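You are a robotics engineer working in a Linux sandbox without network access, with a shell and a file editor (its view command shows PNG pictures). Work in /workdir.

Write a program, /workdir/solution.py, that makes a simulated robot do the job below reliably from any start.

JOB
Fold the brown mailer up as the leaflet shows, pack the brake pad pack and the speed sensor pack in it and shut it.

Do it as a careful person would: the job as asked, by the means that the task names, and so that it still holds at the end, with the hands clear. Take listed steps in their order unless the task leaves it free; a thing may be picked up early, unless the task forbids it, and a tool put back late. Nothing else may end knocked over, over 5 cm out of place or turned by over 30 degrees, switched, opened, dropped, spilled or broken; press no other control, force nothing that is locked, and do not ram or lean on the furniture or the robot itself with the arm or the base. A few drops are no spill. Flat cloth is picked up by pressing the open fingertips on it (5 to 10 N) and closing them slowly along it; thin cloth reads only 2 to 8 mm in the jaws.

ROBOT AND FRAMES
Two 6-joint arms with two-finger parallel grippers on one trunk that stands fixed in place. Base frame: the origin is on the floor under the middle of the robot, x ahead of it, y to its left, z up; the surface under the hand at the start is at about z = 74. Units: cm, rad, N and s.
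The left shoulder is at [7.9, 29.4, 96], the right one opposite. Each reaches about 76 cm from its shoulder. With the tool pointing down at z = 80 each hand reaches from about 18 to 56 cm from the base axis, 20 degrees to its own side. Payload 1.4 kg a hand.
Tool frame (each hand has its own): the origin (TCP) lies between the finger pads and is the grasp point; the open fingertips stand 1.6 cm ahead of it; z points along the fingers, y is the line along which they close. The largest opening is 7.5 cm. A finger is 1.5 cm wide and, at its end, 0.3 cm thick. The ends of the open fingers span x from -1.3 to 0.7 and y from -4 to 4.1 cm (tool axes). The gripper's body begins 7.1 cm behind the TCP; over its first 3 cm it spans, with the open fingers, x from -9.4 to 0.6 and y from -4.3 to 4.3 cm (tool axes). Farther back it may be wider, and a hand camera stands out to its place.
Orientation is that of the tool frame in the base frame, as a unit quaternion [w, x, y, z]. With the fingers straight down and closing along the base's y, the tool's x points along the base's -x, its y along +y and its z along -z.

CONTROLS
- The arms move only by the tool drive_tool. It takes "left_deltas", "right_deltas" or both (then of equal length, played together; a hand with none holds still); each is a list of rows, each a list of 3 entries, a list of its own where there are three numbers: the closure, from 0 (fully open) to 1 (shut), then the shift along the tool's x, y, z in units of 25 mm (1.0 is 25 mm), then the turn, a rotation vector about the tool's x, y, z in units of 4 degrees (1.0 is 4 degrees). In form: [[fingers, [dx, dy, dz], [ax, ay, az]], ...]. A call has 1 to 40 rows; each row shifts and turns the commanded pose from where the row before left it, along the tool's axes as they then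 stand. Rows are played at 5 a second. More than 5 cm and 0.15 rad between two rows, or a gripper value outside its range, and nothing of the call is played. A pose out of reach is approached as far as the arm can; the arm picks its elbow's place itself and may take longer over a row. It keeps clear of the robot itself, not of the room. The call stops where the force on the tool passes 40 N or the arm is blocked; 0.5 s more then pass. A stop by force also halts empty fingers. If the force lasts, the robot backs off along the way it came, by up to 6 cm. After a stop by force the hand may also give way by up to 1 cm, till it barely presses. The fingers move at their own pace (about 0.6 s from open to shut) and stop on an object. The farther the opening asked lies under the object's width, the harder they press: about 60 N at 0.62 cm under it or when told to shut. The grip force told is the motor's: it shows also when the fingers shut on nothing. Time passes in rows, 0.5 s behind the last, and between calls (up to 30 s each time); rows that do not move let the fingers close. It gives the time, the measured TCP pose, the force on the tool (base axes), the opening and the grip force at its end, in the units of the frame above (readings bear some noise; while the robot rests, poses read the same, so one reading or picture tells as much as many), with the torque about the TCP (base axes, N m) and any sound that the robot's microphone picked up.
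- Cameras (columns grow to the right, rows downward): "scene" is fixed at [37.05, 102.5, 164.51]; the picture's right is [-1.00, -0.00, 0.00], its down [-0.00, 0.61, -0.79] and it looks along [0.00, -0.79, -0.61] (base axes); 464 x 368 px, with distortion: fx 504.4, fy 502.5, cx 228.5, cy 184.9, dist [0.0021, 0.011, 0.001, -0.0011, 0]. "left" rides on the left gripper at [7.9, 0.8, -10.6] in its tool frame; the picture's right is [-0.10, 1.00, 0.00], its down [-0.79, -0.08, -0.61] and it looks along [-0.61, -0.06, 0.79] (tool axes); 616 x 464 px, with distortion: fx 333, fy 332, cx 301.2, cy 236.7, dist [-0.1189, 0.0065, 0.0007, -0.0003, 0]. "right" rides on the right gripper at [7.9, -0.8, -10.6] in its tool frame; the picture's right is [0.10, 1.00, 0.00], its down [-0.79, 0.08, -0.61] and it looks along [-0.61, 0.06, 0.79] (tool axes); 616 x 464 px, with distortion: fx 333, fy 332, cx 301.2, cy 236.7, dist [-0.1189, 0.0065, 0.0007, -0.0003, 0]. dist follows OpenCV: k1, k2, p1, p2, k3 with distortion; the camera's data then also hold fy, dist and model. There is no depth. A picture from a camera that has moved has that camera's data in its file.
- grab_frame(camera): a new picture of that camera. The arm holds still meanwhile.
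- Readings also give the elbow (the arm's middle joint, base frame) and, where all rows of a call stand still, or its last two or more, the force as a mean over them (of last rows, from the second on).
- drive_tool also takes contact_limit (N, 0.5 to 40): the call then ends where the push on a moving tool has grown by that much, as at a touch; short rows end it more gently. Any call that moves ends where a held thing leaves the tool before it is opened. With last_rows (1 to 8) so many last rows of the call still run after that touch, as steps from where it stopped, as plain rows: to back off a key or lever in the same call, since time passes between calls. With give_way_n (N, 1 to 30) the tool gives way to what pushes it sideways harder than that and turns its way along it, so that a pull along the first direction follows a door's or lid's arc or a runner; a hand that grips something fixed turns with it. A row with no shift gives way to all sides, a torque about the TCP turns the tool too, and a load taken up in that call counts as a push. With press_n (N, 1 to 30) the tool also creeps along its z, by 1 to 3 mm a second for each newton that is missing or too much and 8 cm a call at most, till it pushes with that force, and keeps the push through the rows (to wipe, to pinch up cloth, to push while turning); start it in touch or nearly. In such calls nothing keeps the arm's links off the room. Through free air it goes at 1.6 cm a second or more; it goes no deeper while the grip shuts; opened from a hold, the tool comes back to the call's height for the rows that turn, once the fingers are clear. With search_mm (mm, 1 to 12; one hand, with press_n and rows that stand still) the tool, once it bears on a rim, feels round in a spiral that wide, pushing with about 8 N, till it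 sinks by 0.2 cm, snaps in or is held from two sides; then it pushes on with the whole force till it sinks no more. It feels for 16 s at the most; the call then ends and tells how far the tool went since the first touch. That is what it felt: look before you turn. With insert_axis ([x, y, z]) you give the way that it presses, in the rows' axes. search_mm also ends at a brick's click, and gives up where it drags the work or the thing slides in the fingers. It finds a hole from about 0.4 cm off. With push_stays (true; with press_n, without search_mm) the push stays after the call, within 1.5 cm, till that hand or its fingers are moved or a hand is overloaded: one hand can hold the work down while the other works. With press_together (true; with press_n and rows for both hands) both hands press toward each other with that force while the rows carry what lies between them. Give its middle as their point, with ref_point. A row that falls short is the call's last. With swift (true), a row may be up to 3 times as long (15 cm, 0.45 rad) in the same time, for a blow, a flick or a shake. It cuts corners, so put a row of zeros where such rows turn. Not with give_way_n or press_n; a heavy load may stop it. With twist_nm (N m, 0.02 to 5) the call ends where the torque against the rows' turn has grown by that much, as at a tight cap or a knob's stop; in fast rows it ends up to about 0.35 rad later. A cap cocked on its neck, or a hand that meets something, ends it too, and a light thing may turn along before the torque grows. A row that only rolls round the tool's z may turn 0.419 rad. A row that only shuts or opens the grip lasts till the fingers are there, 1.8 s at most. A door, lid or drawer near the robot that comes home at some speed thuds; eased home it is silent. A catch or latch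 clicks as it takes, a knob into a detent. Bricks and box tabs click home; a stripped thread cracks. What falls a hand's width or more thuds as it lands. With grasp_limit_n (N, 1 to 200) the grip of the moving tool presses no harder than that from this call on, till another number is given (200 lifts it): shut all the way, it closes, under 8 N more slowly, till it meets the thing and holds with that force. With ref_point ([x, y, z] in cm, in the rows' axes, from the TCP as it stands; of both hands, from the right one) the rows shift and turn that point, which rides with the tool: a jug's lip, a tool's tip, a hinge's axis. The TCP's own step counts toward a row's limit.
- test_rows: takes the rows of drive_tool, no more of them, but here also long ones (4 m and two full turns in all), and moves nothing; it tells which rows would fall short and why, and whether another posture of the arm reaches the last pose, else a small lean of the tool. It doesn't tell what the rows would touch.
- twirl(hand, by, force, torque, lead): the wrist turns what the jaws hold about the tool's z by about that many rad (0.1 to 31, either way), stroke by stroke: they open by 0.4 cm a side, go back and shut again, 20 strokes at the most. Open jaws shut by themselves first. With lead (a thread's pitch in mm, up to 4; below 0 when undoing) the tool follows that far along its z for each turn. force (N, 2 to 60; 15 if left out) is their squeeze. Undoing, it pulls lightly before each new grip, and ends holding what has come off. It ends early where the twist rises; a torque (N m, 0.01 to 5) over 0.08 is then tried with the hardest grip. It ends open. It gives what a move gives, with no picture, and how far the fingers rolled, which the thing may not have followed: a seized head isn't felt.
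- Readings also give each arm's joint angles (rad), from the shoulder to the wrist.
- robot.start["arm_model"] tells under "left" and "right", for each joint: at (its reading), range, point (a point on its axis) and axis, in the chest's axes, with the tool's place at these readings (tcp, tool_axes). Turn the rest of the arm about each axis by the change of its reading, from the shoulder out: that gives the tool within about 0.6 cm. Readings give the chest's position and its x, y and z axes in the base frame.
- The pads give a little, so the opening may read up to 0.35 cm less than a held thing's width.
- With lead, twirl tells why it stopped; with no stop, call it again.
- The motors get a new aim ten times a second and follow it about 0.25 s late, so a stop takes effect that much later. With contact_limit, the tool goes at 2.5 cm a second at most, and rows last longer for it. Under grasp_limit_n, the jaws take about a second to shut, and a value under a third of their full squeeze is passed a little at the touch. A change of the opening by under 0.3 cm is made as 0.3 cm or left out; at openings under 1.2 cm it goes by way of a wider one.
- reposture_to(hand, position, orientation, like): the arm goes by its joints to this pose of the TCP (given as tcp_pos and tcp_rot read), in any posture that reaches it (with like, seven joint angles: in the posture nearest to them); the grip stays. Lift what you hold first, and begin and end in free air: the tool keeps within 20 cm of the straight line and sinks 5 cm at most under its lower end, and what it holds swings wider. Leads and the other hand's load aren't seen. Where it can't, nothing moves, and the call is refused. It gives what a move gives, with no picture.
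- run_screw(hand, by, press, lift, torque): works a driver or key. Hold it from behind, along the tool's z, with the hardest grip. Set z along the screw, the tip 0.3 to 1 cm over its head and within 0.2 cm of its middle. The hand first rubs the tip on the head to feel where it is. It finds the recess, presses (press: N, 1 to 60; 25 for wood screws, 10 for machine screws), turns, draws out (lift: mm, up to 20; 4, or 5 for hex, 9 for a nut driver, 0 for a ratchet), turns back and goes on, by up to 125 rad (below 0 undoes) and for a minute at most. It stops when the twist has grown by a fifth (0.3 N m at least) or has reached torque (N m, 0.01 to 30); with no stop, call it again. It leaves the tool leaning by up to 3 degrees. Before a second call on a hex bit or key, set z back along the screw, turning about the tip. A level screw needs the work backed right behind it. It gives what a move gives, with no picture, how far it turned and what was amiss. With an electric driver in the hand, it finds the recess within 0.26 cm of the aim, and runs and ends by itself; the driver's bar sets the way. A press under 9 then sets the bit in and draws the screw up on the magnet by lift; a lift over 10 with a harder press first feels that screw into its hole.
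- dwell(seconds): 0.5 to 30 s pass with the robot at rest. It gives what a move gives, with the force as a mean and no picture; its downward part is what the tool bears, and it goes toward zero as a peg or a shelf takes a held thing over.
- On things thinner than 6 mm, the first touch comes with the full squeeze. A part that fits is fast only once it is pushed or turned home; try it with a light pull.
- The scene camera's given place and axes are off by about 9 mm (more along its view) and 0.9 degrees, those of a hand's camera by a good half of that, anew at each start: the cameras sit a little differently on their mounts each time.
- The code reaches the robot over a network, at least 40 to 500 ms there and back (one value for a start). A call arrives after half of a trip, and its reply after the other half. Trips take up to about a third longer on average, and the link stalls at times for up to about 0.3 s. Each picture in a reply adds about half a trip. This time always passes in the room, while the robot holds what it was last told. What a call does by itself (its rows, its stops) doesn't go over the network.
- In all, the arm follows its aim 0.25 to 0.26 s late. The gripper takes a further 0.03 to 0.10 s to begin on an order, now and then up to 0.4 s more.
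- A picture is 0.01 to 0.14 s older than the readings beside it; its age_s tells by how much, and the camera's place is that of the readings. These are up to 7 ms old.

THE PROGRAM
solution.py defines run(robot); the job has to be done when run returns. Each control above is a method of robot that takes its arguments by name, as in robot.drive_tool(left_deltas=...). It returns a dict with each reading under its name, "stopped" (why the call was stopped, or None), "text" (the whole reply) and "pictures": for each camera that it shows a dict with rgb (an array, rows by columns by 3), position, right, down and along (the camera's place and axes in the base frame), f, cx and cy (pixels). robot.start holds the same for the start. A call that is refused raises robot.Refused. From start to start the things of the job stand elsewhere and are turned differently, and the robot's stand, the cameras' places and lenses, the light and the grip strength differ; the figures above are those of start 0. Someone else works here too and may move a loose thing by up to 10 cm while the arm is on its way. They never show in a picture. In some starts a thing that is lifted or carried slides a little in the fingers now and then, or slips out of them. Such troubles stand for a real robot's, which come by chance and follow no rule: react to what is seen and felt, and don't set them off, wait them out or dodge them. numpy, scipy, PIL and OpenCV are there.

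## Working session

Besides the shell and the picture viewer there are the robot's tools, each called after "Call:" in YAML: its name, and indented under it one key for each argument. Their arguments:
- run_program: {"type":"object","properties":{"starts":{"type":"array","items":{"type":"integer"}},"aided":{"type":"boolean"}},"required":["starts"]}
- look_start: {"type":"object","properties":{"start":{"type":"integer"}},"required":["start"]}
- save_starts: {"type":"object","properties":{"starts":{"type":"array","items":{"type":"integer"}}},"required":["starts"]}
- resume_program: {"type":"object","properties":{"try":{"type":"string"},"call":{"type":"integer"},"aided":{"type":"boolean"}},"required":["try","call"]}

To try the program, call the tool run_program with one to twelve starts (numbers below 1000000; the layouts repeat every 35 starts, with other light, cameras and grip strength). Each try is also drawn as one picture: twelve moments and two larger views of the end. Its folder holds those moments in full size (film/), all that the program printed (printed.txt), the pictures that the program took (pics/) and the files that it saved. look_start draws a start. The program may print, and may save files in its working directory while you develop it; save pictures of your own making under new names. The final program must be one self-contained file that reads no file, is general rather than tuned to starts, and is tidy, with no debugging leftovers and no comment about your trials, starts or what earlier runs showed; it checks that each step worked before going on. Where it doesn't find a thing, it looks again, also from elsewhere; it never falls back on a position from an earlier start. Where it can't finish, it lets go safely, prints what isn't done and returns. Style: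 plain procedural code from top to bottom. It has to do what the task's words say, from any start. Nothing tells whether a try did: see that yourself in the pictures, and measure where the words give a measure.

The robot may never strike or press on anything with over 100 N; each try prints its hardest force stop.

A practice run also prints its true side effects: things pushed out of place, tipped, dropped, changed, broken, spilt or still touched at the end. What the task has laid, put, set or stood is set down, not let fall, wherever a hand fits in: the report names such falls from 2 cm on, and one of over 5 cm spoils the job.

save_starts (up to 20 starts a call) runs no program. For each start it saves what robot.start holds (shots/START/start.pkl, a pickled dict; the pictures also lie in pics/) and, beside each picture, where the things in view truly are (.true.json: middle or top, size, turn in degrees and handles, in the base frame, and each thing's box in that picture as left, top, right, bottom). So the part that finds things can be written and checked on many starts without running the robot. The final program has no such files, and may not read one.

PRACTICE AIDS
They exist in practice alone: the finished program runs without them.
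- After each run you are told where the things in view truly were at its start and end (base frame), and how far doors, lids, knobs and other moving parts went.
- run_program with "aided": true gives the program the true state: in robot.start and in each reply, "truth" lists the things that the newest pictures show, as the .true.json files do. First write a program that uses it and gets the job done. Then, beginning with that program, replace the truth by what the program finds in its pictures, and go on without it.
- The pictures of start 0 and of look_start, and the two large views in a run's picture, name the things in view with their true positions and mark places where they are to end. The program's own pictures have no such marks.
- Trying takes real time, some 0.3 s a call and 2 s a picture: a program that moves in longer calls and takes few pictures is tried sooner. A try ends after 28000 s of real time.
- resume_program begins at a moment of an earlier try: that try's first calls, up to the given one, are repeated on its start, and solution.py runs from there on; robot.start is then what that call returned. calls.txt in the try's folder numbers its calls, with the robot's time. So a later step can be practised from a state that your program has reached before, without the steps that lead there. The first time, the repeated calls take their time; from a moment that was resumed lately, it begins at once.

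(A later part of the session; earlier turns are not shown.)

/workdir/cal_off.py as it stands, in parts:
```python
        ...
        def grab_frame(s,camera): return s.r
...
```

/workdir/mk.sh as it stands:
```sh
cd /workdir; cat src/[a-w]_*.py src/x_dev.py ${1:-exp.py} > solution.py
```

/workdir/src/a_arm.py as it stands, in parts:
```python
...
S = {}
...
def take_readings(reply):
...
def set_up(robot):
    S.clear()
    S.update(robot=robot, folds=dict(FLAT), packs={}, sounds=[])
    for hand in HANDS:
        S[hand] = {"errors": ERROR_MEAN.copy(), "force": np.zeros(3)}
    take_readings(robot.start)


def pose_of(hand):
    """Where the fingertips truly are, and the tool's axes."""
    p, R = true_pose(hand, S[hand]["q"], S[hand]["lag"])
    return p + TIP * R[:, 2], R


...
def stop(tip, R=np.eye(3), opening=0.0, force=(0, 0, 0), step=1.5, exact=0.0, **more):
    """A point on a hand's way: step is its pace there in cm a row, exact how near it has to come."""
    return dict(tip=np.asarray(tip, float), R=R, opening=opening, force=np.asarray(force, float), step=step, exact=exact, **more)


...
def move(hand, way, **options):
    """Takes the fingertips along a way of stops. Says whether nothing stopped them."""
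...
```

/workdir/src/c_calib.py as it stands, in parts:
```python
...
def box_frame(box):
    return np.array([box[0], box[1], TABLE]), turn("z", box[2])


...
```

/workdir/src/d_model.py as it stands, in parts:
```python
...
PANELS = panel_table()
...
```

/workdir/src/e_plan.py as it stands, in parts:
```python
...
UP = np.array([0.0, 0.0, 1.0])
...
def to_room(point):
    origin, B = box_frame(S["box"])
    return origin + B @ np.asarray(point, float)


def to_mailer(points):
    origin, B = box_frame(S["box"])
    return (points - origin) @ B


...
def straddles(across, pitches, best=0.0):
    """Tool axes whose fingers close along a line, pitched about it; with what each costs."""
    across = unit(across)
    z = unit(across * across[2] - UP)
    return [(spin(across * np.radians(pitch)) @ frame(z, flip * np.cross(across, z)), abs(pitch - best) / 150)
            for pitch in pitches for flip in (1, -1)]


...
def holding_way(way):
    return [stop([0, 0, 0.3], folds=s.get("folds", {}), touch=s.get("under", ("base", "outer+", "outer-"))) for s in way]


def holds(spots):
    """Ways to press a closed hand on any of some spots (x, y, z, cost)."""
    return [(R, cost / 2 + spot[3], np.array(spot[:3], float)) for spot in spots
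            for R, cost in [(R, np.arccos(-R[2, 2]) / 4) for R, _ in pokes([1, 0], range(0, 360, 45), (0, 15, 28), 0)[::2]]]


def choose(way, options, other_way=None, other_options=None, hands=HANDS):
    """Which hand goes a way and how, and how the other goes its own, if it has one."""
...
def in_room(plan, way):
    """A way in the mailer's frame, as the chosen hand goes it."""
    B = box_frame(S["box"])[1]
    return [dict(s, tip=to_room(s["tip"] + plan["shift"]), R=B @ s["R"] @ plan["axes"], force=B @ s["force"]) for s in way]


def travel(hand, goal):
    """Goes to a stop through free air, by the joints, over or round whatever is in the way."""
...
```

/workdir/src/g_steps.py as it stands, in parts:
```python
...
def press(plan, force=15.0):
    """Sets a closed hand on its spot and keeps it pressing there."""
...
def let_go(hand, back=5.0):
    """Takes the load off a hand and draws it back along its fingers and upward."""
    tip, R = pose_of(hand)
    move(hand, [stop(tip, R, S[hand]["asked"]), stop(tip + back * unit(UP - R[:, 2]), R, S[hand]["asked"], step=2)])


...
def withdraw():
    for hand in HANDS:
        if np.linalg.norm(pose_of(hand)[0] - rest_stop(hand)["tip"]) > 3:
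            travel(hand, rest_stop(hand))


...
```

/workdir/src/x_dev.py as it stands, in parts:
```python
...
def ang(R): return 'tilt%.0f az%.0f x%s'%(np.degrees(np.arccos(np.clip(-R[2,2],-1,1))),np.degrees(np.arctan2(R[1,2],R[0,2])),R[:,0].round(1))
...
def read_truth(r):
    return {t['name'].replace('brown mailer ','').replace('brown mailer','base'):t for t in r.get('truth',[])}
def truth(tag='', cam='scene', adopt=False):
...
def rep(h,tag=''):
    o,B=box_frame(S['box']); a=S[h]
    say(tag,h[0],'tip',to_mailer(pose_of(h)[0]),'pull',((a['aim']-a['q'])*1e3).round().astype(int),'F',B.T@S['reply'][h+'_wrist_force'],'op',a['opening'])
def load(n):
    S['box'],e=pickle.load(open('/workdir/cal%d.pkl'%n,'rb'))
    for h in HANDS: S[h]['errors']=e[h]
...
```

```bash
cd /workdir && cat > exp.py <<'EOF'
def run(robot):
    set_up(robot); load(0); b=S['box']; truth(adopt=True); S['box']=b
    withdraw()
    inward=np.array([0,1.,0]); edge=np.array([4,-11.37,0])
    first=True
    for tilt,N,wait in ((11,5,0),(11,8,8),(11,12,0),(3,8,0),(3,12,0)):
        t=np.radians(tilt); gape=3.2 if tilt>5 else 7.5
        if tilt<5: t=np.radians(4)
        across=inward*np.cos(t)+UP*np.sin(t); pad=edge+gape/2*across; touch=tuple(PANELS)
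        way=[stop(pad-.9*inward+3*UP,opening=gape),stop(pad-.5*inward+.7*UP,opening=gape,exact=.12,touch=touch),
             stop(pad-.5*inward-.1*UP,opening=gape,step=.3,touch=touch,pause=1),stop(pad,opening=gape,force=N*inward-3*UP,step=.3,touch=touch,pause=1)]
        if first:
            plan=choose(way,straddles(across,[0]),holding_way(way),holds([(4,2.5,0,0)])); press(plan['other'],22); first=False
        plan['axes']=[R for R,_ in straddles(across,[0]) if R[0,0]>0][0]
        w=in_room(plan,way); travel('left',w[0]); move('left',w[1:]); rep('left','%d %d'%(tilt,N))
        for deg in (4,8,11,14,17,20,25,30):
            a=np.radians(deg)
            move('left',in_room(plan,[stop(pad+5.72*(inward*(1-np.cos(a))+UP*np.sin(a)),opening=gape,force=N*(inward*np.cos(a)-UP*np.sin(a))+min(deg/5,3)*UP)]))
            T=read_truth(robot.grab_frame(camera='left')); f=T['front wall']['now']
            p=to_mailer(pose_of('left')[0])-gape/2*across
            print('   ',deg,'tip',p,'front',f,'edge z %.2f'%(5.72*np.sin(np.radians(f))),T['base']['tilt'] if 'base' in T else '')
            if deg==8 and wait:
                for k in range(2):
                    take_readings(robot.dwell(seconds=4)); print('    wait',read_truth(robot.grab_frame(camera='left'))['front wall']['now'])
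            if f<1 and deg>5: break
        let_go('left',3)
        if f>5: break
    truth()
EOF
sh mk.sh
```

```text
(no output)
```

Call:
run_program:
  starts: [0]
  aided: true

```text
start 0: the program ran to its end; ended at 95 s after 91 calls; force stops 0; side effects: mailer is still touched; mailer front is still touched; picture: runs/019_start0/film.png
truly, at the start (base frame, cm): brown mailer middle [40.3, 8.5, 74.1], turned 168.0 degrees; brake pad pack middle [36.1, 30.3, 74.8], turned 172.0 degrees; brown mailer inside top [40.3, 8.1, 74.3], turned 168.0 degrees; speed sensor pack middle [41.0, -34.0, 74.8], turned -33.0 degrees; brown mailer lid middle [36.9, -8.1, 74.1], turned to -0.0 degrees (shut 90.0, open 0.0); brown mailer right lid wing middle [26.8, -6.1, 74.1], turned to 0.0 degrees (shut 90.0, open 0.0); brown mailer tuck flap middle [35.3, -16.0, 74.1], turned to -0.0 degrees (shut 90.0, open 0.0); brown mailer back wall middle [38.6, 0.1, 74.1], turned to -0.0 degrees (shut 90.0, open 0.0); brown mailer right front ear middle [30.8, 19.0, 74.1], turned to -0.0 degrees (shut 90.0, open 0.0); brown mailer right back ear middle [27.4, 2.5, 74.1], turned to 0.0 degrees (shut 90.0, open 0.0); brown mailer front wall middle [42.1, 16.8, 74.1], turned to 0.0 degrees (shut 90.0, open 0.0); brown mailer left lid wing middle [47.0, -10.3, 74.1], turned to 0.0 degrees (shut 90.0, open 0.0); brown mailer right outer wall middle [28.3, 10.9, 74.1], turned to -0.0 degrees (shut 90.0, open 0.0); brown mailer right wall top middle [25.2, 11.6, 74.1], turned to -0.0 degrees (shut 90.0, open 0.0); brown mailer right inner wall middle [22.1, 12.2, 74.1], turned to 0.0 degrees (shut 90.0, open 0.0); brown mailer left back ear middle [49.9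, -2.1, 74.1], turned to 0.0 degrees (shut 90.0, open 0.0)
truly, at the end (base frame, cm): brown mailer middle [40.3, 8.5, 74.1], turned 168.0 degrees; brake pad pack middle [36.1, 30.3, 74.8], turned 172.0 degrees; brown mailer inside top [40.3, 8.1, 74.3], turned 168.0 degrees; speed sensor pack middle [41.0, -34.0, 74.8], turned -33.0 degrees; brown mailer front wall middle [42.1, 16.8, 74.1], turned to -0.0 degrees (shut 90.0, open 0.0); brown mailer back wall middle [38.6, 0.1, 74.1], turned to 0.0 degrees (shut 90.0, open 0.0); brown mailer right front ear middle [30.8, 19.0, 74.1], turned to 0.0 degrees (shut 90.0, open 0.0); brown mailer right outer wall middle [28.3, 10.9, 74.2], turned to 0.0 degrees (shut 90.0, open 0.0); brown mailer right back ear middle [27.4, 2.5, 74.2], turned to 0.0 degrees (shut 90.0, open 0.0); brown mailer right wall top middle [25.2, 11.6, 74.2], turned to -0.0 degrees (shut 90.0, open 0.0); brown mailer right inner wall middle [22.1, 12.2, 74.2], turned to -0.0 degrees (shut 90.0, open 0.0); brown mailer lid middle [36.9, -8.1, 74.2], turned to -0.0 degrees (shut 90.0, open 0.0); brown mailer right lid wing middle [26.8, -6.1, 74.2], turned to 0.0 degrees (shut 90.0, open 0.0); brown mailer left front ear middle [53.3, 14.4, 74.2], turned to 0.0 degrees (shut 90.0, open 0.0); brown mailer left outer wall middle [52.3, 6.0, 74.1], turned to 0.0 degrees (shut 90.0, open 0.0); brown mailer left back ear middle [49.9, -2.1, 74.2], turned to 0.0 degrees (shut 90.0, open 0.0)
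truly, parts that move: brown mailer lid turns from 90 (shut) to 0 (open) degrees: -0 at the start, -0 to -0 on the way, -0 at the end; brown mailer right lid wing turns from 90 (shut) to 0 (open) degrees: 0 at the start, 0 to 0 on the way, 0 at the end; brown mailer tuck flap turns from 90 (shut) to 0 (open) degrees: -0 at the start, -0 to -0 on the way, -0 at the end; brown mailer back wall turns from 90 (shut) to 0 (open) degrees: -0 at the start, -0 to -0 on the way, 0 at the end; brown mailer right front ear turns from 90 (shut) to 0 (open) degrees: -0 at the start, -0 to -0 on the way, 0 at the end; brown mailer right back ear turns from 90 (shut) to 0 (open) degrees: 0 at the start, 0 to 0 on the way, 0 at the end; brown mailer front wall turns from 90 (shut) to 0 (open) degrees: 0 at the start, 0 to 12.3 on the way, -0 at the end; brown mailer left lid wing turns from 90 (shut) to 0 (open) degrees: 0 at the start, 0 to 0 on the way, 0 at the end
] F [ 4.78 -6.82  3.6 ] op 3.19
    4 tip [  4.14 -11.08   0.13] front 1.6 edge z 0.16 0
    8 tip [  4.12 -11.05   0.42] front 4.3 edge z 0.43 0
    11 tip [ 3.88 -9.91  1.37] front 0.8 edge z 0.08 0
t32 11 8 l tip [ 4.04 -9.57  0.26] pull [ -39   22    0   -1 -139   54] F [ 4.73 -8.66  3.2 ] op 3.22
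    4 tip [  4.08 -10.99   0.14] front 1.7 edge z 0.17 0
    8 tip [  4.04 -10.97   0.45] front 5.0 edge z 0.50 0
    wait 6.0
    wait 6.8
    11 tip [  4.12 -10.96   0.74] front 7.7 edge z 0.77 0
    14 tip [ 4.09 -9.83  1.4 ] front 0.0 edge z 0.00 0
t57 11 12 l tip [ 4.1  -9.38  0.31] pull [ -56    4   16  -32 -202   65] F [ -6.41 -12.65   3.1 ] op 3.25
    4 tip [  4.06 -10.8    0.18] front 1.1 edge z 0.11 0
    8 tip [  4.11 -10.77   0.5 ] front 4.4 edge z 0.44 0
    11 tip [  4.07 -10.69   0.73] front 6.5 edge z 0.65 0
    14 tip [  4.12 -10.71   0.81] front 7.6 edge z 0.76 0
    17 tip [  4.06 -10.79   1.16] front 11.0 edge z 1.09 0
    20 tip [  4.08 -10.76   1.27] front 12.3 edge z 1.22 0
    25 tip [ 4.26 -6.77  2.6 ] front 0.0 edge z 0.00 0
t80 STOP  ['proached as far as the arm can: row 3 (row 3: the arm would meet the other arm; short by 0.8 cm and 0.035 rad)']
t80 3 8 l tip [ 4.03 -7.39  0.17] pull [0 0 0 0 0 0] F [ 8.43 -9.37  4.2 ] op 7.5
t81 STOP  ['proached as far as the arm can: row 1 (row 1: the arm would meet the other arm; short by 1.6 cm and 0.035 rad)']
    4 tip [  4.11 -11.02  -0.17] front 0.0 edge z 0.00 0
t82 STOP  ['proached as far as the arm can: row 1 (row 1: the arm would meet the other arm; short by 2.3 cm and 0.052 rad)']
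    8 tip [  4.13 -11.04  -0.21] front 0.0 edge z 0.00 0
t83 STOP  ['proached as far as the arm can: row 1 (row 1: the arm would meet the other arm; short by 1.2 cm and 0.035 rad)']
t92 STOP  ['proached as far as the arm can: row 1 (row 1: the arm would meet the other arm; short by 1.1 cm and 0.035 rad)']
t92 3 12 l tip [ 4.36 -5.51  0.68] pull [0 0 0 0 0 0] F [ 2.1  -2.96  8.4 ] op 7.5
t93 STOP  ['proached as far as the arm can: row 1 (row 1: the arm would meet the other arm; short by 1.0 cm and 0.035 rad)']
    4 tip [ 4.39 -9.25  0.37] front -0.0 edge z -0.00 0
t94 STOP  ['proached as far as the arm can: row 1 (row 1: the arm would meet the other arm; short by 1.0 cm and 0.017 rad)']
    8 tip [ 4.23 -9.23  0.35] front -0.0 edge z -0.00 0
t95 STOP  ['proached as far as the arm can: row 1 (row 1: the arm would meet the other arm; short by 0.4 cm and 0.017 rad)']
t95   TRUTH  ([40.3, 8.5, 74.1], 168.0, 0)
```

```bash
cd /workdir && cat > exp.py <<'EOF'
def run(robot):
    set_up(robot); load(0); b=S['box']; truth(adopt=True); S['box']=b
    withdraw()
    inward=np.array([0,1.,0]); edge=np.array([4,-11.37,0])
    first=True
    def front():
        return read_truth(robot.grab_frame(camera='left'))['front wall']['now']
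    for tilt,gape,N,D,degs in ((5,4.2,6,18,(5,10,15,20,30)),(8,3.2,8,3,(5,8,4,2)),(8,3.2,6,5,(5,10,15,20,30))):
        t=np.radians(tilt)
        across=inward*np.cos(t)+UP*np.sin(t); pad=edge+gape/2*across; touch=tuple(PANELS)
        way=[stop(pad-.9*inward+3*UP,opening=gape),stop(pad-.3*inward+.7*UP,opening=gape,exact=.1,touch=touch),
             stop(pad-.3*inward-.1*UP,opening=gape,step=.3,touch=touch,pause=1),stop(pad-.3*inward,opening=gape,force=-D*UP,step=.3,touch=touch,pause=1),
             stop(pad,opening=gape,force=(N+.3*D)*inward-D*UP,step=.3,touch=touch,pause=1),stop(pad,opening=gape,force=N*inward-3*UP,step=.3,touch=touch,pause=1)]
        if first:
            plan=choose(way,straddles(across,[0]),holding_way(way),holds([(4,3,0,0)])); press(plan['other'],22); first=False
        plan['axes']=[R for R,_ in straddles(across,[0]) if R[0,0]>0][0]
        w=in_room(plan,way); travel('left',w[0])
        for s in w[1:]:
            move('left',[s]); print('  pad',to_mailer(pose_of('left')[0])-gape/2*across,ang(box_frame(b)[1].T@pose_of('left')[1]),front())
        for deg in degs:
            a=np.radians(deg)
            move('left',in_room(plan,[stop(pad+5.72*(inward*(1-np.cos(a))+UP*np.sin(a)),opening=gape,force=N*inward+(min(deg/3,5)-N*np.sin(a))*UP)]))
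            f=front()
            p=to_mailer(pose_of('left')[0])-gape/2*across
            print('   ',deg,'tip',p,'front',f,'edge z %.2f'%(5.72*np.sin(np.radians(f))))
            if f<1 and deg>5: break
        p,R=pose_of('left')
        move('left',[stop(p,R,gape),stop(to_room(to_mailer(p)-1.5*inward),R,gape)]); print('released',front())
        let_go('left',3)
        if front()>5: break
    truth()
EOF
sh mk.sh
```

```text
(no output)
```

Call:
run_program:
  starts: [0]
  aided: true

```text
start 0: the program ran to its end; ended at 69 s after 82 calls; force stops 0; side effects: mailer is still touched; picture: runs/020_start0/film.png
truly, at the start (base frame, cm): brown mailer middle [40.3, 8.5, 74.1], turned 168.0 degrees; brake pad pack middle [36.1, 30.3, 74.8], turned 172.0 degrees; brown mailer inside top [40.3, 8.1, 74.3], turned 168.0 degrees; speed sensor pack middle [41.0, -34.0, 74.8], turned -33.0 degrees; brown mailer lid middle [36.9, -8.1, 74.1], turned to -0.0 degrees (shut 90.0, open 0.0); brown mailer right lid wing middle [26.8, -6.1, 74.1], turned to 0.0 degrees (shut 90.0, open 0.0); brown mailer tuck flap middle [35.3, -16.0, 74.1], turned to -0.0 degrees (shut 90.0, open 0.0); brown mailer back wall middle [38.6, 0.1, 74.1], turned to -0.0 degrees (shut 90.0, open 0.0); brown mailer right front ear middle [30.8, 19.0, 74.1], turned to -0.0 degrees (shut 90.0, open 0.0); brown mailer right back ear middle [27.4, 2.5, 74.1], turned to 0.0 degrees (shut 90.0, open 0.0); brown mailer front wall middle [42.1, 16.8, 74.1], turned to 0.0 degrees (shut 90.0, open 0.0); brown mailer left lid wing middle [47.0, -10.3, 74.1], turned to 0.0 degrees (shut 90.0, open 0.0); brown mailer right outer wall middle [28.3, 10.9, 74.1], turned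 to -0.0 degrees (shut 90.0, open 0.0); brown mailer right wall top middle [25.2, 11.6, 74.1], turned to -0.0 degrees (shut 90.0, open 0.0); brown mailer right inner wall middle [22.1, 12.2, 74.1], turned to 0.0 degrees (shut 90.0, open 0.0); brown mailer left back ear middle [49.9, -2.1, 74.1], turned to 0.0 degrees (shut 90.0, open 0.0)
truly, at the end (base frame, cm): brown mailer middle [40.4, 8.5, 74.1], turned 168.0 degrees; brake pad pack middle [36.1, 30.3, 74.8], turned 172.0 degrees; brown mailer inside top [40.3, 8.1, 74.3], turned 168.0 degrees; speed sensor pack middle [41.0, -34.0, 74.8], turned -33.0 degrees; brown mailer back wall middle [38.6, 0.1, 74.1], turned to 0.0 degrees (shut 90.0, open 0.0); brown mailer front wall middle [42.1, 16.8, 74.2], turned to 0.1 degrees (shut 90.0, open 0.0); brown mailer right outer wall middle [28.4, 11.0, 74.2], turned to 0.0 degrees (shut 90.0, open 0.0); brown mailer right back ear middle [27.4, 2.6, 74.2], turned to 0.0 degrees (shut 90.0, open 0.0); brown mailer right front ear middle [30.8, 19.0, 74.2], turned to 0.0 degrees (shut 90.0, open 0.0); brown mailer right wall top middle [25.2, 11.6, 74.2], turned to -0.0 degrees (shut 90.0, open 0.0); brown mailer lid middle [36.9, -8.1, 74.2], turned to -0.0 degrees (shut 90.0, open 0.0); brown mailer right inner wall middle [22.1, 12.3, 74.2], turned to -0.0 degrees (shut 90.0, open 0.0); brown mailer right lid wing middle [26.8, -6.1, 74.2], turned to 0.0 degrees (shut 90.0, open 0.0); brown mailer left back ear middle [49.9, -2.1, 74.2], turned to 0.0 degrees (shut 90.0, open 0.0); brown mailer left outer wall middle [52.4, 6.0, 74.2], turned to 0.0 degrees (shut 90.0, open 0.0); brown mailer left front ear middle [53.3, 14.4, 74.2], turned to -0.0 degrees (shut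 90.0, open 0.0)
truly, parts that move: brown mailer lid turns from 90 (shut) to 0 (open) degrees: -0 at the start, -0 to -0 on the way, -0 at the end; brown mailer right lid wing turns from 90 (shut) to 0 (open) degrees: 0 at the start, 0 to 0 on the way, 0 at the end; brown mailer tuck flap turns from 90 (shut) to 0 (open) degrees: -0 at the start, -0 to -0 on the way, -0 at the end; brown mailer back wall turns from 90 (shut) to 0 (open) degrees: -0 at the start, -0 to -0 on the way, 0 at the end; brown mailer right front ear turns from 90 (shut) to 0 (open) degrees: -0 at the start, -0 to -0 on the way, 0 at the end; brown mailer right back ear turns from 90 (shut) to 0 (open) degrees: 0 at the start, 0 to 0 on the way, 0 at the end; brown mailer front wall turns from 90 (shut) to 0 (open) degrees: 0 at the start, 0 to 8.7 on the way, 0.1 at the end; brown mailer left lid wing turns from 90 (shut) to 0 (open) degrees: 0 at the start, 0 to 0 on the way, 0 at the end
t0   TRUTH  ([40.3, 8.5, 74.1], 168.0, 0) 
t4 plan left 1.00 tilt5 az90 x[1. 0. 0.] | other [4. 3. 0.] tilt15 az-135 x[ 1.  -0.3 -0.1]
  pad [  4.03 -11.65   0.72] tilt5 az86 x[ 1. -0.  0.] 0.0
  pad [  3.98 -11.61  -0.07] tilt5 az89 x[ 1. -0.  0.] 0.0
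  pad [  3.98 -11.75  -0.33] tilt4 az91 x[ 1. -0. -0.] 0.0
  pad [  3.98 -11.23  -0.31] tilt5 az92 x[ 1. -0. -0.] 0.0
  pad [  3.98 -11.03  -0.09] tilt5 az91 x[ 1. -0. -0.] 0.1
    5 tip [  4.02 -10.94   0.36] front 4.3 edge z 0.43
    10 tip [ 3.64 -9.88  1.39] front 0.5 edge z 0.05
released 0.5
  pad [  3.98 -11.69   0.64] tilt8 az90 x[1. 0. 0.] 0.5
  pad [  4.1  -11.7   -0.11] tilt8 az89 x[1. 0. 0.] 0.5
  pad [  4.05 -11.63  -0.13] tilt8 az90 x[ 1. -0. -0.] 0.5
  pad [  4.02 -11.07  -0.01] tilt9 az90 x[ 1. -0. -0.] 0.4
  pad [  4.01 -10.98  -0.07] tilt9 az90 x[ 1.  0. -0.] 0.4
    5 tip [  4.11 -10.89   0.4 ] front 4.3 edge z 0.43
    8 tip [  4.06 -10.89   0.58] front 6.1 edge z 0.61
    4 tip [  4.12 -10.89   0.55] front 6.2 edge z 0.62
    2 tip [  4.16 -10.9    0.28] front 3.6 edge z 0.36
released 1.0
  pad [  4.07 -11.7    0.83] tilt8 az87 x[1. 0. 0.] 1.0
  pad [  4.23 -11.63  -0.07] tilt8 az88 x[ 1. -0.  0.] 1.0
  pad [  4.13 -11.82  -0.13] tilt8 az89 x[ 1. -0.  0.] 1.0
  pad [  4.12 -11.12  -0.12] tilt9 az90 x[ 1. -0.  0.] 0.8
  pad [  4.2  -10.98  -0.05] tilt9 az88 x[1. 0. 0.] 0.8
    5 tip [  4.24 -10.98   0.26] front 4.0 edge z 0.40
    10 tip [  4.25 -10.96   0.79] front 8.7 edge z 0.87
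    15 tip [ 3.75 -8.78  2.46] front 0.1 edge z 0.01
released 0.1
t68   TRUTH  ([40.4, 8.5, 74.1], 168.0, 0)
```

```bash
cd /workdir; ls; ls src runs; wc -l src/*.py; cat mk.sh; cat src/a_arm.py
```

```text
cal0.pkl
cal10.pkl
cal_off.py
err0.pkl
err0.py
err1.py
exp.py
fit0.py
kin.py
kp.py
last.sh
lib0.py
mk.sh
mos.py
ov.py
pics
runs
shots
solution.py
src
start0
tips0.py
tips1.py
top.py
tr.py
v
runs:
002_start0
003_start0
004_start0
005_start0
006_start0
007_start0
007_start10
008_start0
009_start0
010_start0
011_start0
012_start0
013_start0
014_start0
015_start10
016_start10
017_start0
018_start0
019_start0
020_start0

src:
a_arm.py
b_cam.py
c_calib.py
d_model.py
e_plan.py
g_steps.py
x_dev.py
  267 src/a_arm.py
   46 src/b_cam.py
  123 src/c_calib.py
   94 src/d_model.py
  155 src/e_plan.py
   60 src/g_steps.py
   42 src/x_dev.py
  787 total
cd /workdir; cat src/[a-w]_*.py src/x_dev.py ${1:-exp.py} > solution.py
import cv2
import numpy as np
from scipy.optimize import least_squares
from scipy.spatial.transform import Rotation

TABLE = 74.0
HANDS = ("left", "right")
SIDE = {"left": 1, "right": -1}
OTHER = {"left": "right", "right": "left"}
DOWN = np.diag([-1.0, 1.0, -1.0])
TIP = 1.6
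JAW = 7.5
BACKLASH = np.array([3.2, 1.5, 0.5, 3.3, 3.3, 4.5]) * 1e-3
DRAG_UP = np.array([6.0, 23.0, 13.0, 22.0, 19.0, 19.0]) * 1e-3
DRAG_DOWN = np.array([6.0, 29.0, 20.0, 24.0, 20.0, 19.0]) * 1e-3
STIFFNESS = np.array([80.0, 80.0, 80.0, 10.0, 10.0, 10.0])
# An arm's errors: joint offsets, camera shift and turn, sag of four joints, shoulder shift and turn.
ERROR_MEAN = np.r_[np.zeros(12), 0.008, 0.009, 0.011, -0.005, np.zeros(6)]
ERROR_SPREAD = np.r_[0.012, 0.02, 0.02, 0.035, 0.035, 0.04, [0.5] * 3, [0.008] * 3, [0.006] * 4, [0.25] * 3, [0.006] * 3]

S = {}


class Hitch(Exception):
    """A step could not be done this time."""


# ---------------------------------------------------------------- geometry

def turn(axis, degrees):
    return Rotation.from_euler(axis, degrees, degrees=True).as_matrix()


def spin(vector):
    return cv2.Rodrigues(np.asarray(vector, float))[0]


def unspin(R):
    return Rotation.from_matrix(R).as_rotvec()


def unit(v):
    v = np.asarray(v, float)
    return v / np.linalg.norm(v)


def frame(z, x):
    z = unit(z)
    x = unit(np.asarray(x, float) - z * np.dot(x, z))
    return np.c_[x, np.cross(z, x), z]


def wrap(degrees):
    return (degrees + 180.0) % 360.0 - 180.0


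# ---------------------------------------------------------------- the arms

def about(axis, angle):
    """The turn about one of the three axes, for any number of angles."""
    R = np.zeros(np.shape(angle) + (3, 3))
    a, b = (axis + 1) % 3, (axis + 2) % 3
    R[..., axis, axis] = 1
    R[..., a, a] = R[..., b, b] = np.cos(angle)
    R[..., b, a] = np.sin(angle)
    R[..., a, b] = -R[..., b, a]
    return R


def links(hand, q):
    """The shoulder, the elbow, the forearm's end and the wrist, for any number of postures."""
    slopes = np.stack([0 * q[..., 0] + np.pi / 2, q[..., 1], q[..., 1] + q[..., 2] - 0.2402, q[..., 1:4].sum(-1)])
    lengths = np.array([2, 26.4, 25.22, 7.4]).reshape((4,) + (1,) * (q.ndim - 1))
    out, up = np.cumsum(lengths * np.sin(slopes), 0), np.cumsum(lengths * np.cos(slopes), 0)
    return np.stack([6 + out * np.cos(q[..., 0]), 30 * SIDE[hand] + out * np.sin(q[..., 0]), 96 + up], -1)


def forward(hand, q):
    """The TCP's pose at the given joint angles, as the robot reckons it."""
    R = about(2, q[..., 0]) @ about(1, q[..., 1:4].sum(-1) - np.pi) @ about(0, q[..., 4]) @ about(2, q[..., 5]) @ DOWN
    return links(hand, q)[3] + 16.63 * R[..., 2] + 4.4 * R[..., 0], R


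def inverse(hand, p, R):
    """The joint angles for poses, and the room that is left to the nearest limit (below 0: out of reach)."""
    w = p - 16.63 * R[..., 2] - 4.4 * R[..., 0] - [6, 30 * SIDE[hand], 96]
    yaw = np.arctan2(w[..., 1], w[..., 0])
    M = about(2, -yaw) @ R @ DOWN
    pitch, roll = np.arctan2(M[..., 0, 2], M[..., 2, 2]), np.arctan2(M[..., 1, 0], M[..., 1, 1])
    lean = -np.arcsin(np.clip(M[..., 1, 2], -1, 1))
    out, up = np.hypot(w[..., 0], w[..., 1]) - 2 + 7.4 * np.sin(pitch), w[..., 2] + 7.4 * np.cos(pitch)
    span = np.hypot(out, up)
    bend = np.arccos(np.clip((span ** 2 - 26.4 ** 2 - 25.22 ** 2) / (2 * 26.4 * 25.22), -1, 1))
    shoulder = np.arctan2(out, up) - np.arctan2(25.22 * np.sin(bend), 26.4 + 25.22 * np.cos(bend))
    elbow = bend + 0.2402
    q = np.stack([yaw, shoulder, elbow, pitch - shoulder - elbow + np.pi, lean, roll], -1)
    return q, np.min([(51.62 - span) / 10, 1.536 - abs(q[..., 3]), 1.536 - abs(lean), 2.06 - abs(roll), 3.05 - elbow], 0)


def deflection(q, errors):
    """How far the links stand from what the motors read: offsets, and sag under their own weight."""
    pitch = q[1] + q[2] + q[3] - np.pi
    wrist = -np.sin(pitch) * (7.4 + 5.6 * np.cos(q[4]))
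    elbow = wrist + 50.4 * np.sin(q[1] + q[2] - 0.2402)
    shoulder = elbow + 92.4 * np.sin(q[1])
    load = np.array([shoulder / 100, elbow / 50, wrist / 10, np.sin(q[4]) * np.cos(pitch)])
    return errors[:6] + np.r_[0, errors[12:16] * load, 0]


def true_pose(hand, q, lag=0.0, errors=None):
    errors = S[hand]["errors"] if errors is None else errors
    p, R = forward(hand, q + deflection(q, errors) - BACKLASH * lag)
    foot, lean = np.array([6, 30 * SIDE[hand], 92.0]), spin(errors[19:22])
    return foot + lean @ (p - foot) + errors[16:19], lean @ R


def joints_for(hand, p, R):
    """The motor angles that truly bring the TCP to a pose, and the room left to the limits."""
    errors = S[hand]["errors"]
    foot, lean = np.array([6, 30 * SIDE[hand], 92.0]), spin(errors[19:22])
    q, room = inverse(hand, foot + lean.T @ (p - errors[16:19] - foot), lean.T @ R)
    q = q - deflection(q - deflection(q, errors), errors)
    return q, min(room, 1.536 - abs(q[3]), 1.536 - abs(q[4]), 2.06 - abs(q[5]))


def jacobian(hand, q):
    p, R = forward(hand, q)
    moved = [forward(hand, q + 1e-5 * e) for e in np.eye(6)]
    return np.array([np.r_[a - p, unspin(B @ R.T)] for a, B in moved]).T / 1e-5


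def effort(hand, q, force):
    """How far the motors have to aim beyond q for the fingertips to push with a force."""
    if not np.any(force):
        return np.zeros(6)
    moment = np.cross(TIP * forward(hand, q)[1][:, 2], force)
    return jacobian(hand, q).T @ np.r_[force, moment] / 100 / STIFFNESS


def take_readings(reply):
    S["reply"] = reply
    for hand in HANDS:
        arm, j, side = S[hand], reply[hand + "_joint angles"], SIDE[hand]
        arm["q"] = np.array([-side * j[0], j[1], j[3], j[4], side * (j[5] - np.pi / 2), side * j[6]])
        arm["opening"] = reply[hand + "_opening"]
        arm.setdefault("aim", arm["q"].copy())
        arm.setdefault("asked", arm["opening"])
        pull = arm["aim"] - arm["q"] - effort(hand, arm["q"], arm["force"])
        arm["lag"] = np.clip(pull / np.where(pull > 0, DRAG_UP, DRAG_DOWN), -1, 1)


def set_up(robot):
    S.clear()
    S.update(robot=robot, folds=dict(FLAT), packs={}, sounds=[])
    for hand in HANDS:
        S[hand] = {"errors": ERROR_MEAN.copy(), "force": np.zeros(3)}
    take_readings(robot.start)


def pose_of(hand):
    """Where the fingertips truly are, and the tool's axes."""
    p, R = true_pose(hand, S[hand]["q"], S[hand]["lag"])
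    return p + TIP * R[:, 2], R


def play(aims, **options):
    """Plays, for each hand named, a list of (motor aim, opening). Says whether all of it was played."""
    count = max(len(steps) for steps in aims.values())
    steps = {hand: [(S[hand]["aim"], None)] + list(s) + [s[-1]] * (count - len(s)) for hand, s in aims.items()}
    rows, ends = {hand: [] for hand in aims}, {hand: [] for hand in aims}
    for k in range(count):
        parts = 1
        for hand, s in steps.items():
            (p0, R0), (p1, R1) = forward(hand, s[k][0]), forward(hand, s[k + 1][0])
            parts = max(parts, int(max(np.linalg.norm(p1 - p0) / 4.6, np.linalg.norm(unspin(R0.T @ R1)) / 0.14)) + 1)
        for hand, s in steps.items():
            between, closure = np.linspace(s[k][0], s[k + 1][0], parts + 1), float(np.clip(1 - s[k + 1][1] / JAW, 0, 1))
            for q0, q1 in zip(between[:-1], between[1:]):
                (p0, R0), (p1, R1) = forward(hand, q0), forward(hand, q1)
                rows[hand].append([closure, (R0.T @ (p1 - p0) / 2.5).tolist(), (np.degrees(unspin(R0.T @ R1)) / 4).tolist()])
                ends[hand].append((q1, s[k + 1][1]))
    total = len(next(iter(rows.values())))
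    for first in range(0, total, 40):
        last = min(first + 40, total) - 1
        reply = S["robot"].drive_tool(**{hand + "_deltas": rows[hand][first:last + 1] for hand in rows}, **options)
        for hand in rows:
            S[hand]["aim"], S[hand]["asked"] = ends[hand][last]
        take_readings(reply)
        dev_reply(reply)
        if reply["stopped"] or "out of reach" in reply["text"]:
            for hand in rows:
                S[hand].update(aim=S[hand]["q"].copy(), force=np.zeros(3))
            return False
    return True


def within_limits(q):
    return np.clip(q, [-2.5, -1.5, 0.27, -1.53, -1.53, -2.05], [2.5, 2.05, 3.04, 1.53, 1.53, 2.05])


def against_friction(hand, route):
    """For a route of (posture, opening, force), motor aims that lead each joint by its friction and its load."""
    arm = S[hand]
    lag, before, aims = arm["lag"], arm["q"], []
    for q, opening, force in route:
        lag = np.clip(lag + (q - before) / 0.003, -1, 1)
        before, arm["force"] = q, force
        lead = lag * (np.where(lag > 0, DRAG_UP, DRAG_DOWN) + BACKLASH) + effort(hand, q, force)
        aims.append((within_limits(q + lead), opening))
    return aims


def stop(tip, R=np.eye(3), opening=0.0, force=(0, 0, 0), step=1.5, exact=0.0, **more):
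    """A point on a hand's way: step is its pace there in cm a row, exact how near it has to come."""
    return dict(tip=np.asarray(tip, float), R=R, opening=opening, force=np.asarray(force, float), step=step, exact=exact, **more)


def route_through(hand, way):
    route, last = [], stop(*pose_of(hand), opening=S[hand]["asked"], force=S[hand]["force"])
    for goal in way:
        swing = unspin(last["R"].T @ goal["R"])
        rows = max(np.linalg.norm(goal["tip"] - last["tip"]) / goal["step"], np.linalg.norm(swing) / min(0.13, 0.1 * goal["step"]),
                   np.linalg.norm(goal["force"] - last["force"]) / 3, abs(goal["opening"] - last["opening"]) / goal["step"] / 1.5)
        rows = goal.get("rows", int(rows) + 1)
        for t in np.arange(1, rows + 1) / rows:
            tip, opening, force = [last[key] + (goal[key] - last[key]) * t for key in ("tip", "opening", "force")]
            R = last["R"] @ spin(swing * t)
            q, room = joints_for(hand, tip - TIP * R[:, 2], R)
            if room < -0.1:
                raise Hitch("a pose is out of the %s arm's reach" % hand)
            route.append((q, opening, force))
        last = goal
    return route


def move(hand, way, **options):
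    """Takes the fingertips along a way of stops. Says whether nothing stopped them."""
    first = 0
    for k, goal in enumerate(way):
        if goal["exact"] or goal.get("pause") or S.get('verbose',0)>1 or k == len(way) - 1:
            if not play({hand: against_friction(hand, route_through(hand, way[first:k + 1]))}, **options):
                return False
            if goal["exact"]:
                settle(hand, goal)
            dev_stop(hand, goal)
            first = k + 1
    return True


def settle(hand, goal, tries=5):
    """Corrects each joint by what it still misses."""
    arm = S[hand]
    wanted = joints_for(hand, goal["tip"] - TIP * goal["R"][:, 2], goal["R"])[0]
    for _ in range(tries):
        if np.linalg.norm(pose_of(hand)[0] - goal["tip"]) < goal["exact"]:
            break
        miss = wanted - (arm["q"] - BACKLASH * arm["lag"])
        drag = np.where(miss > 0, DRAG_UP, -DRAG_DOWN)
        rest = arm["q"] + effort(hand, arm["q"], arm["force"])
        aim = np.where((arm["aim"] - rest) / drag > 0.4, arm["aim"] + miss, rest + miss + 0.8 * drag)
        aim = np.where(np.abs(miss) > [0.0012, 0.0015, 0.0015, 0.003, 0.004, 0.01], aim, arm["aim"])
        if not play({hand: [(within_limits(aim), arm["asked"])]}):
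            break


def jaws(hand, opening, rows=2, **options):
    play({hand: [(S[hand]["aim"], opening)] * rows}, **options)
```

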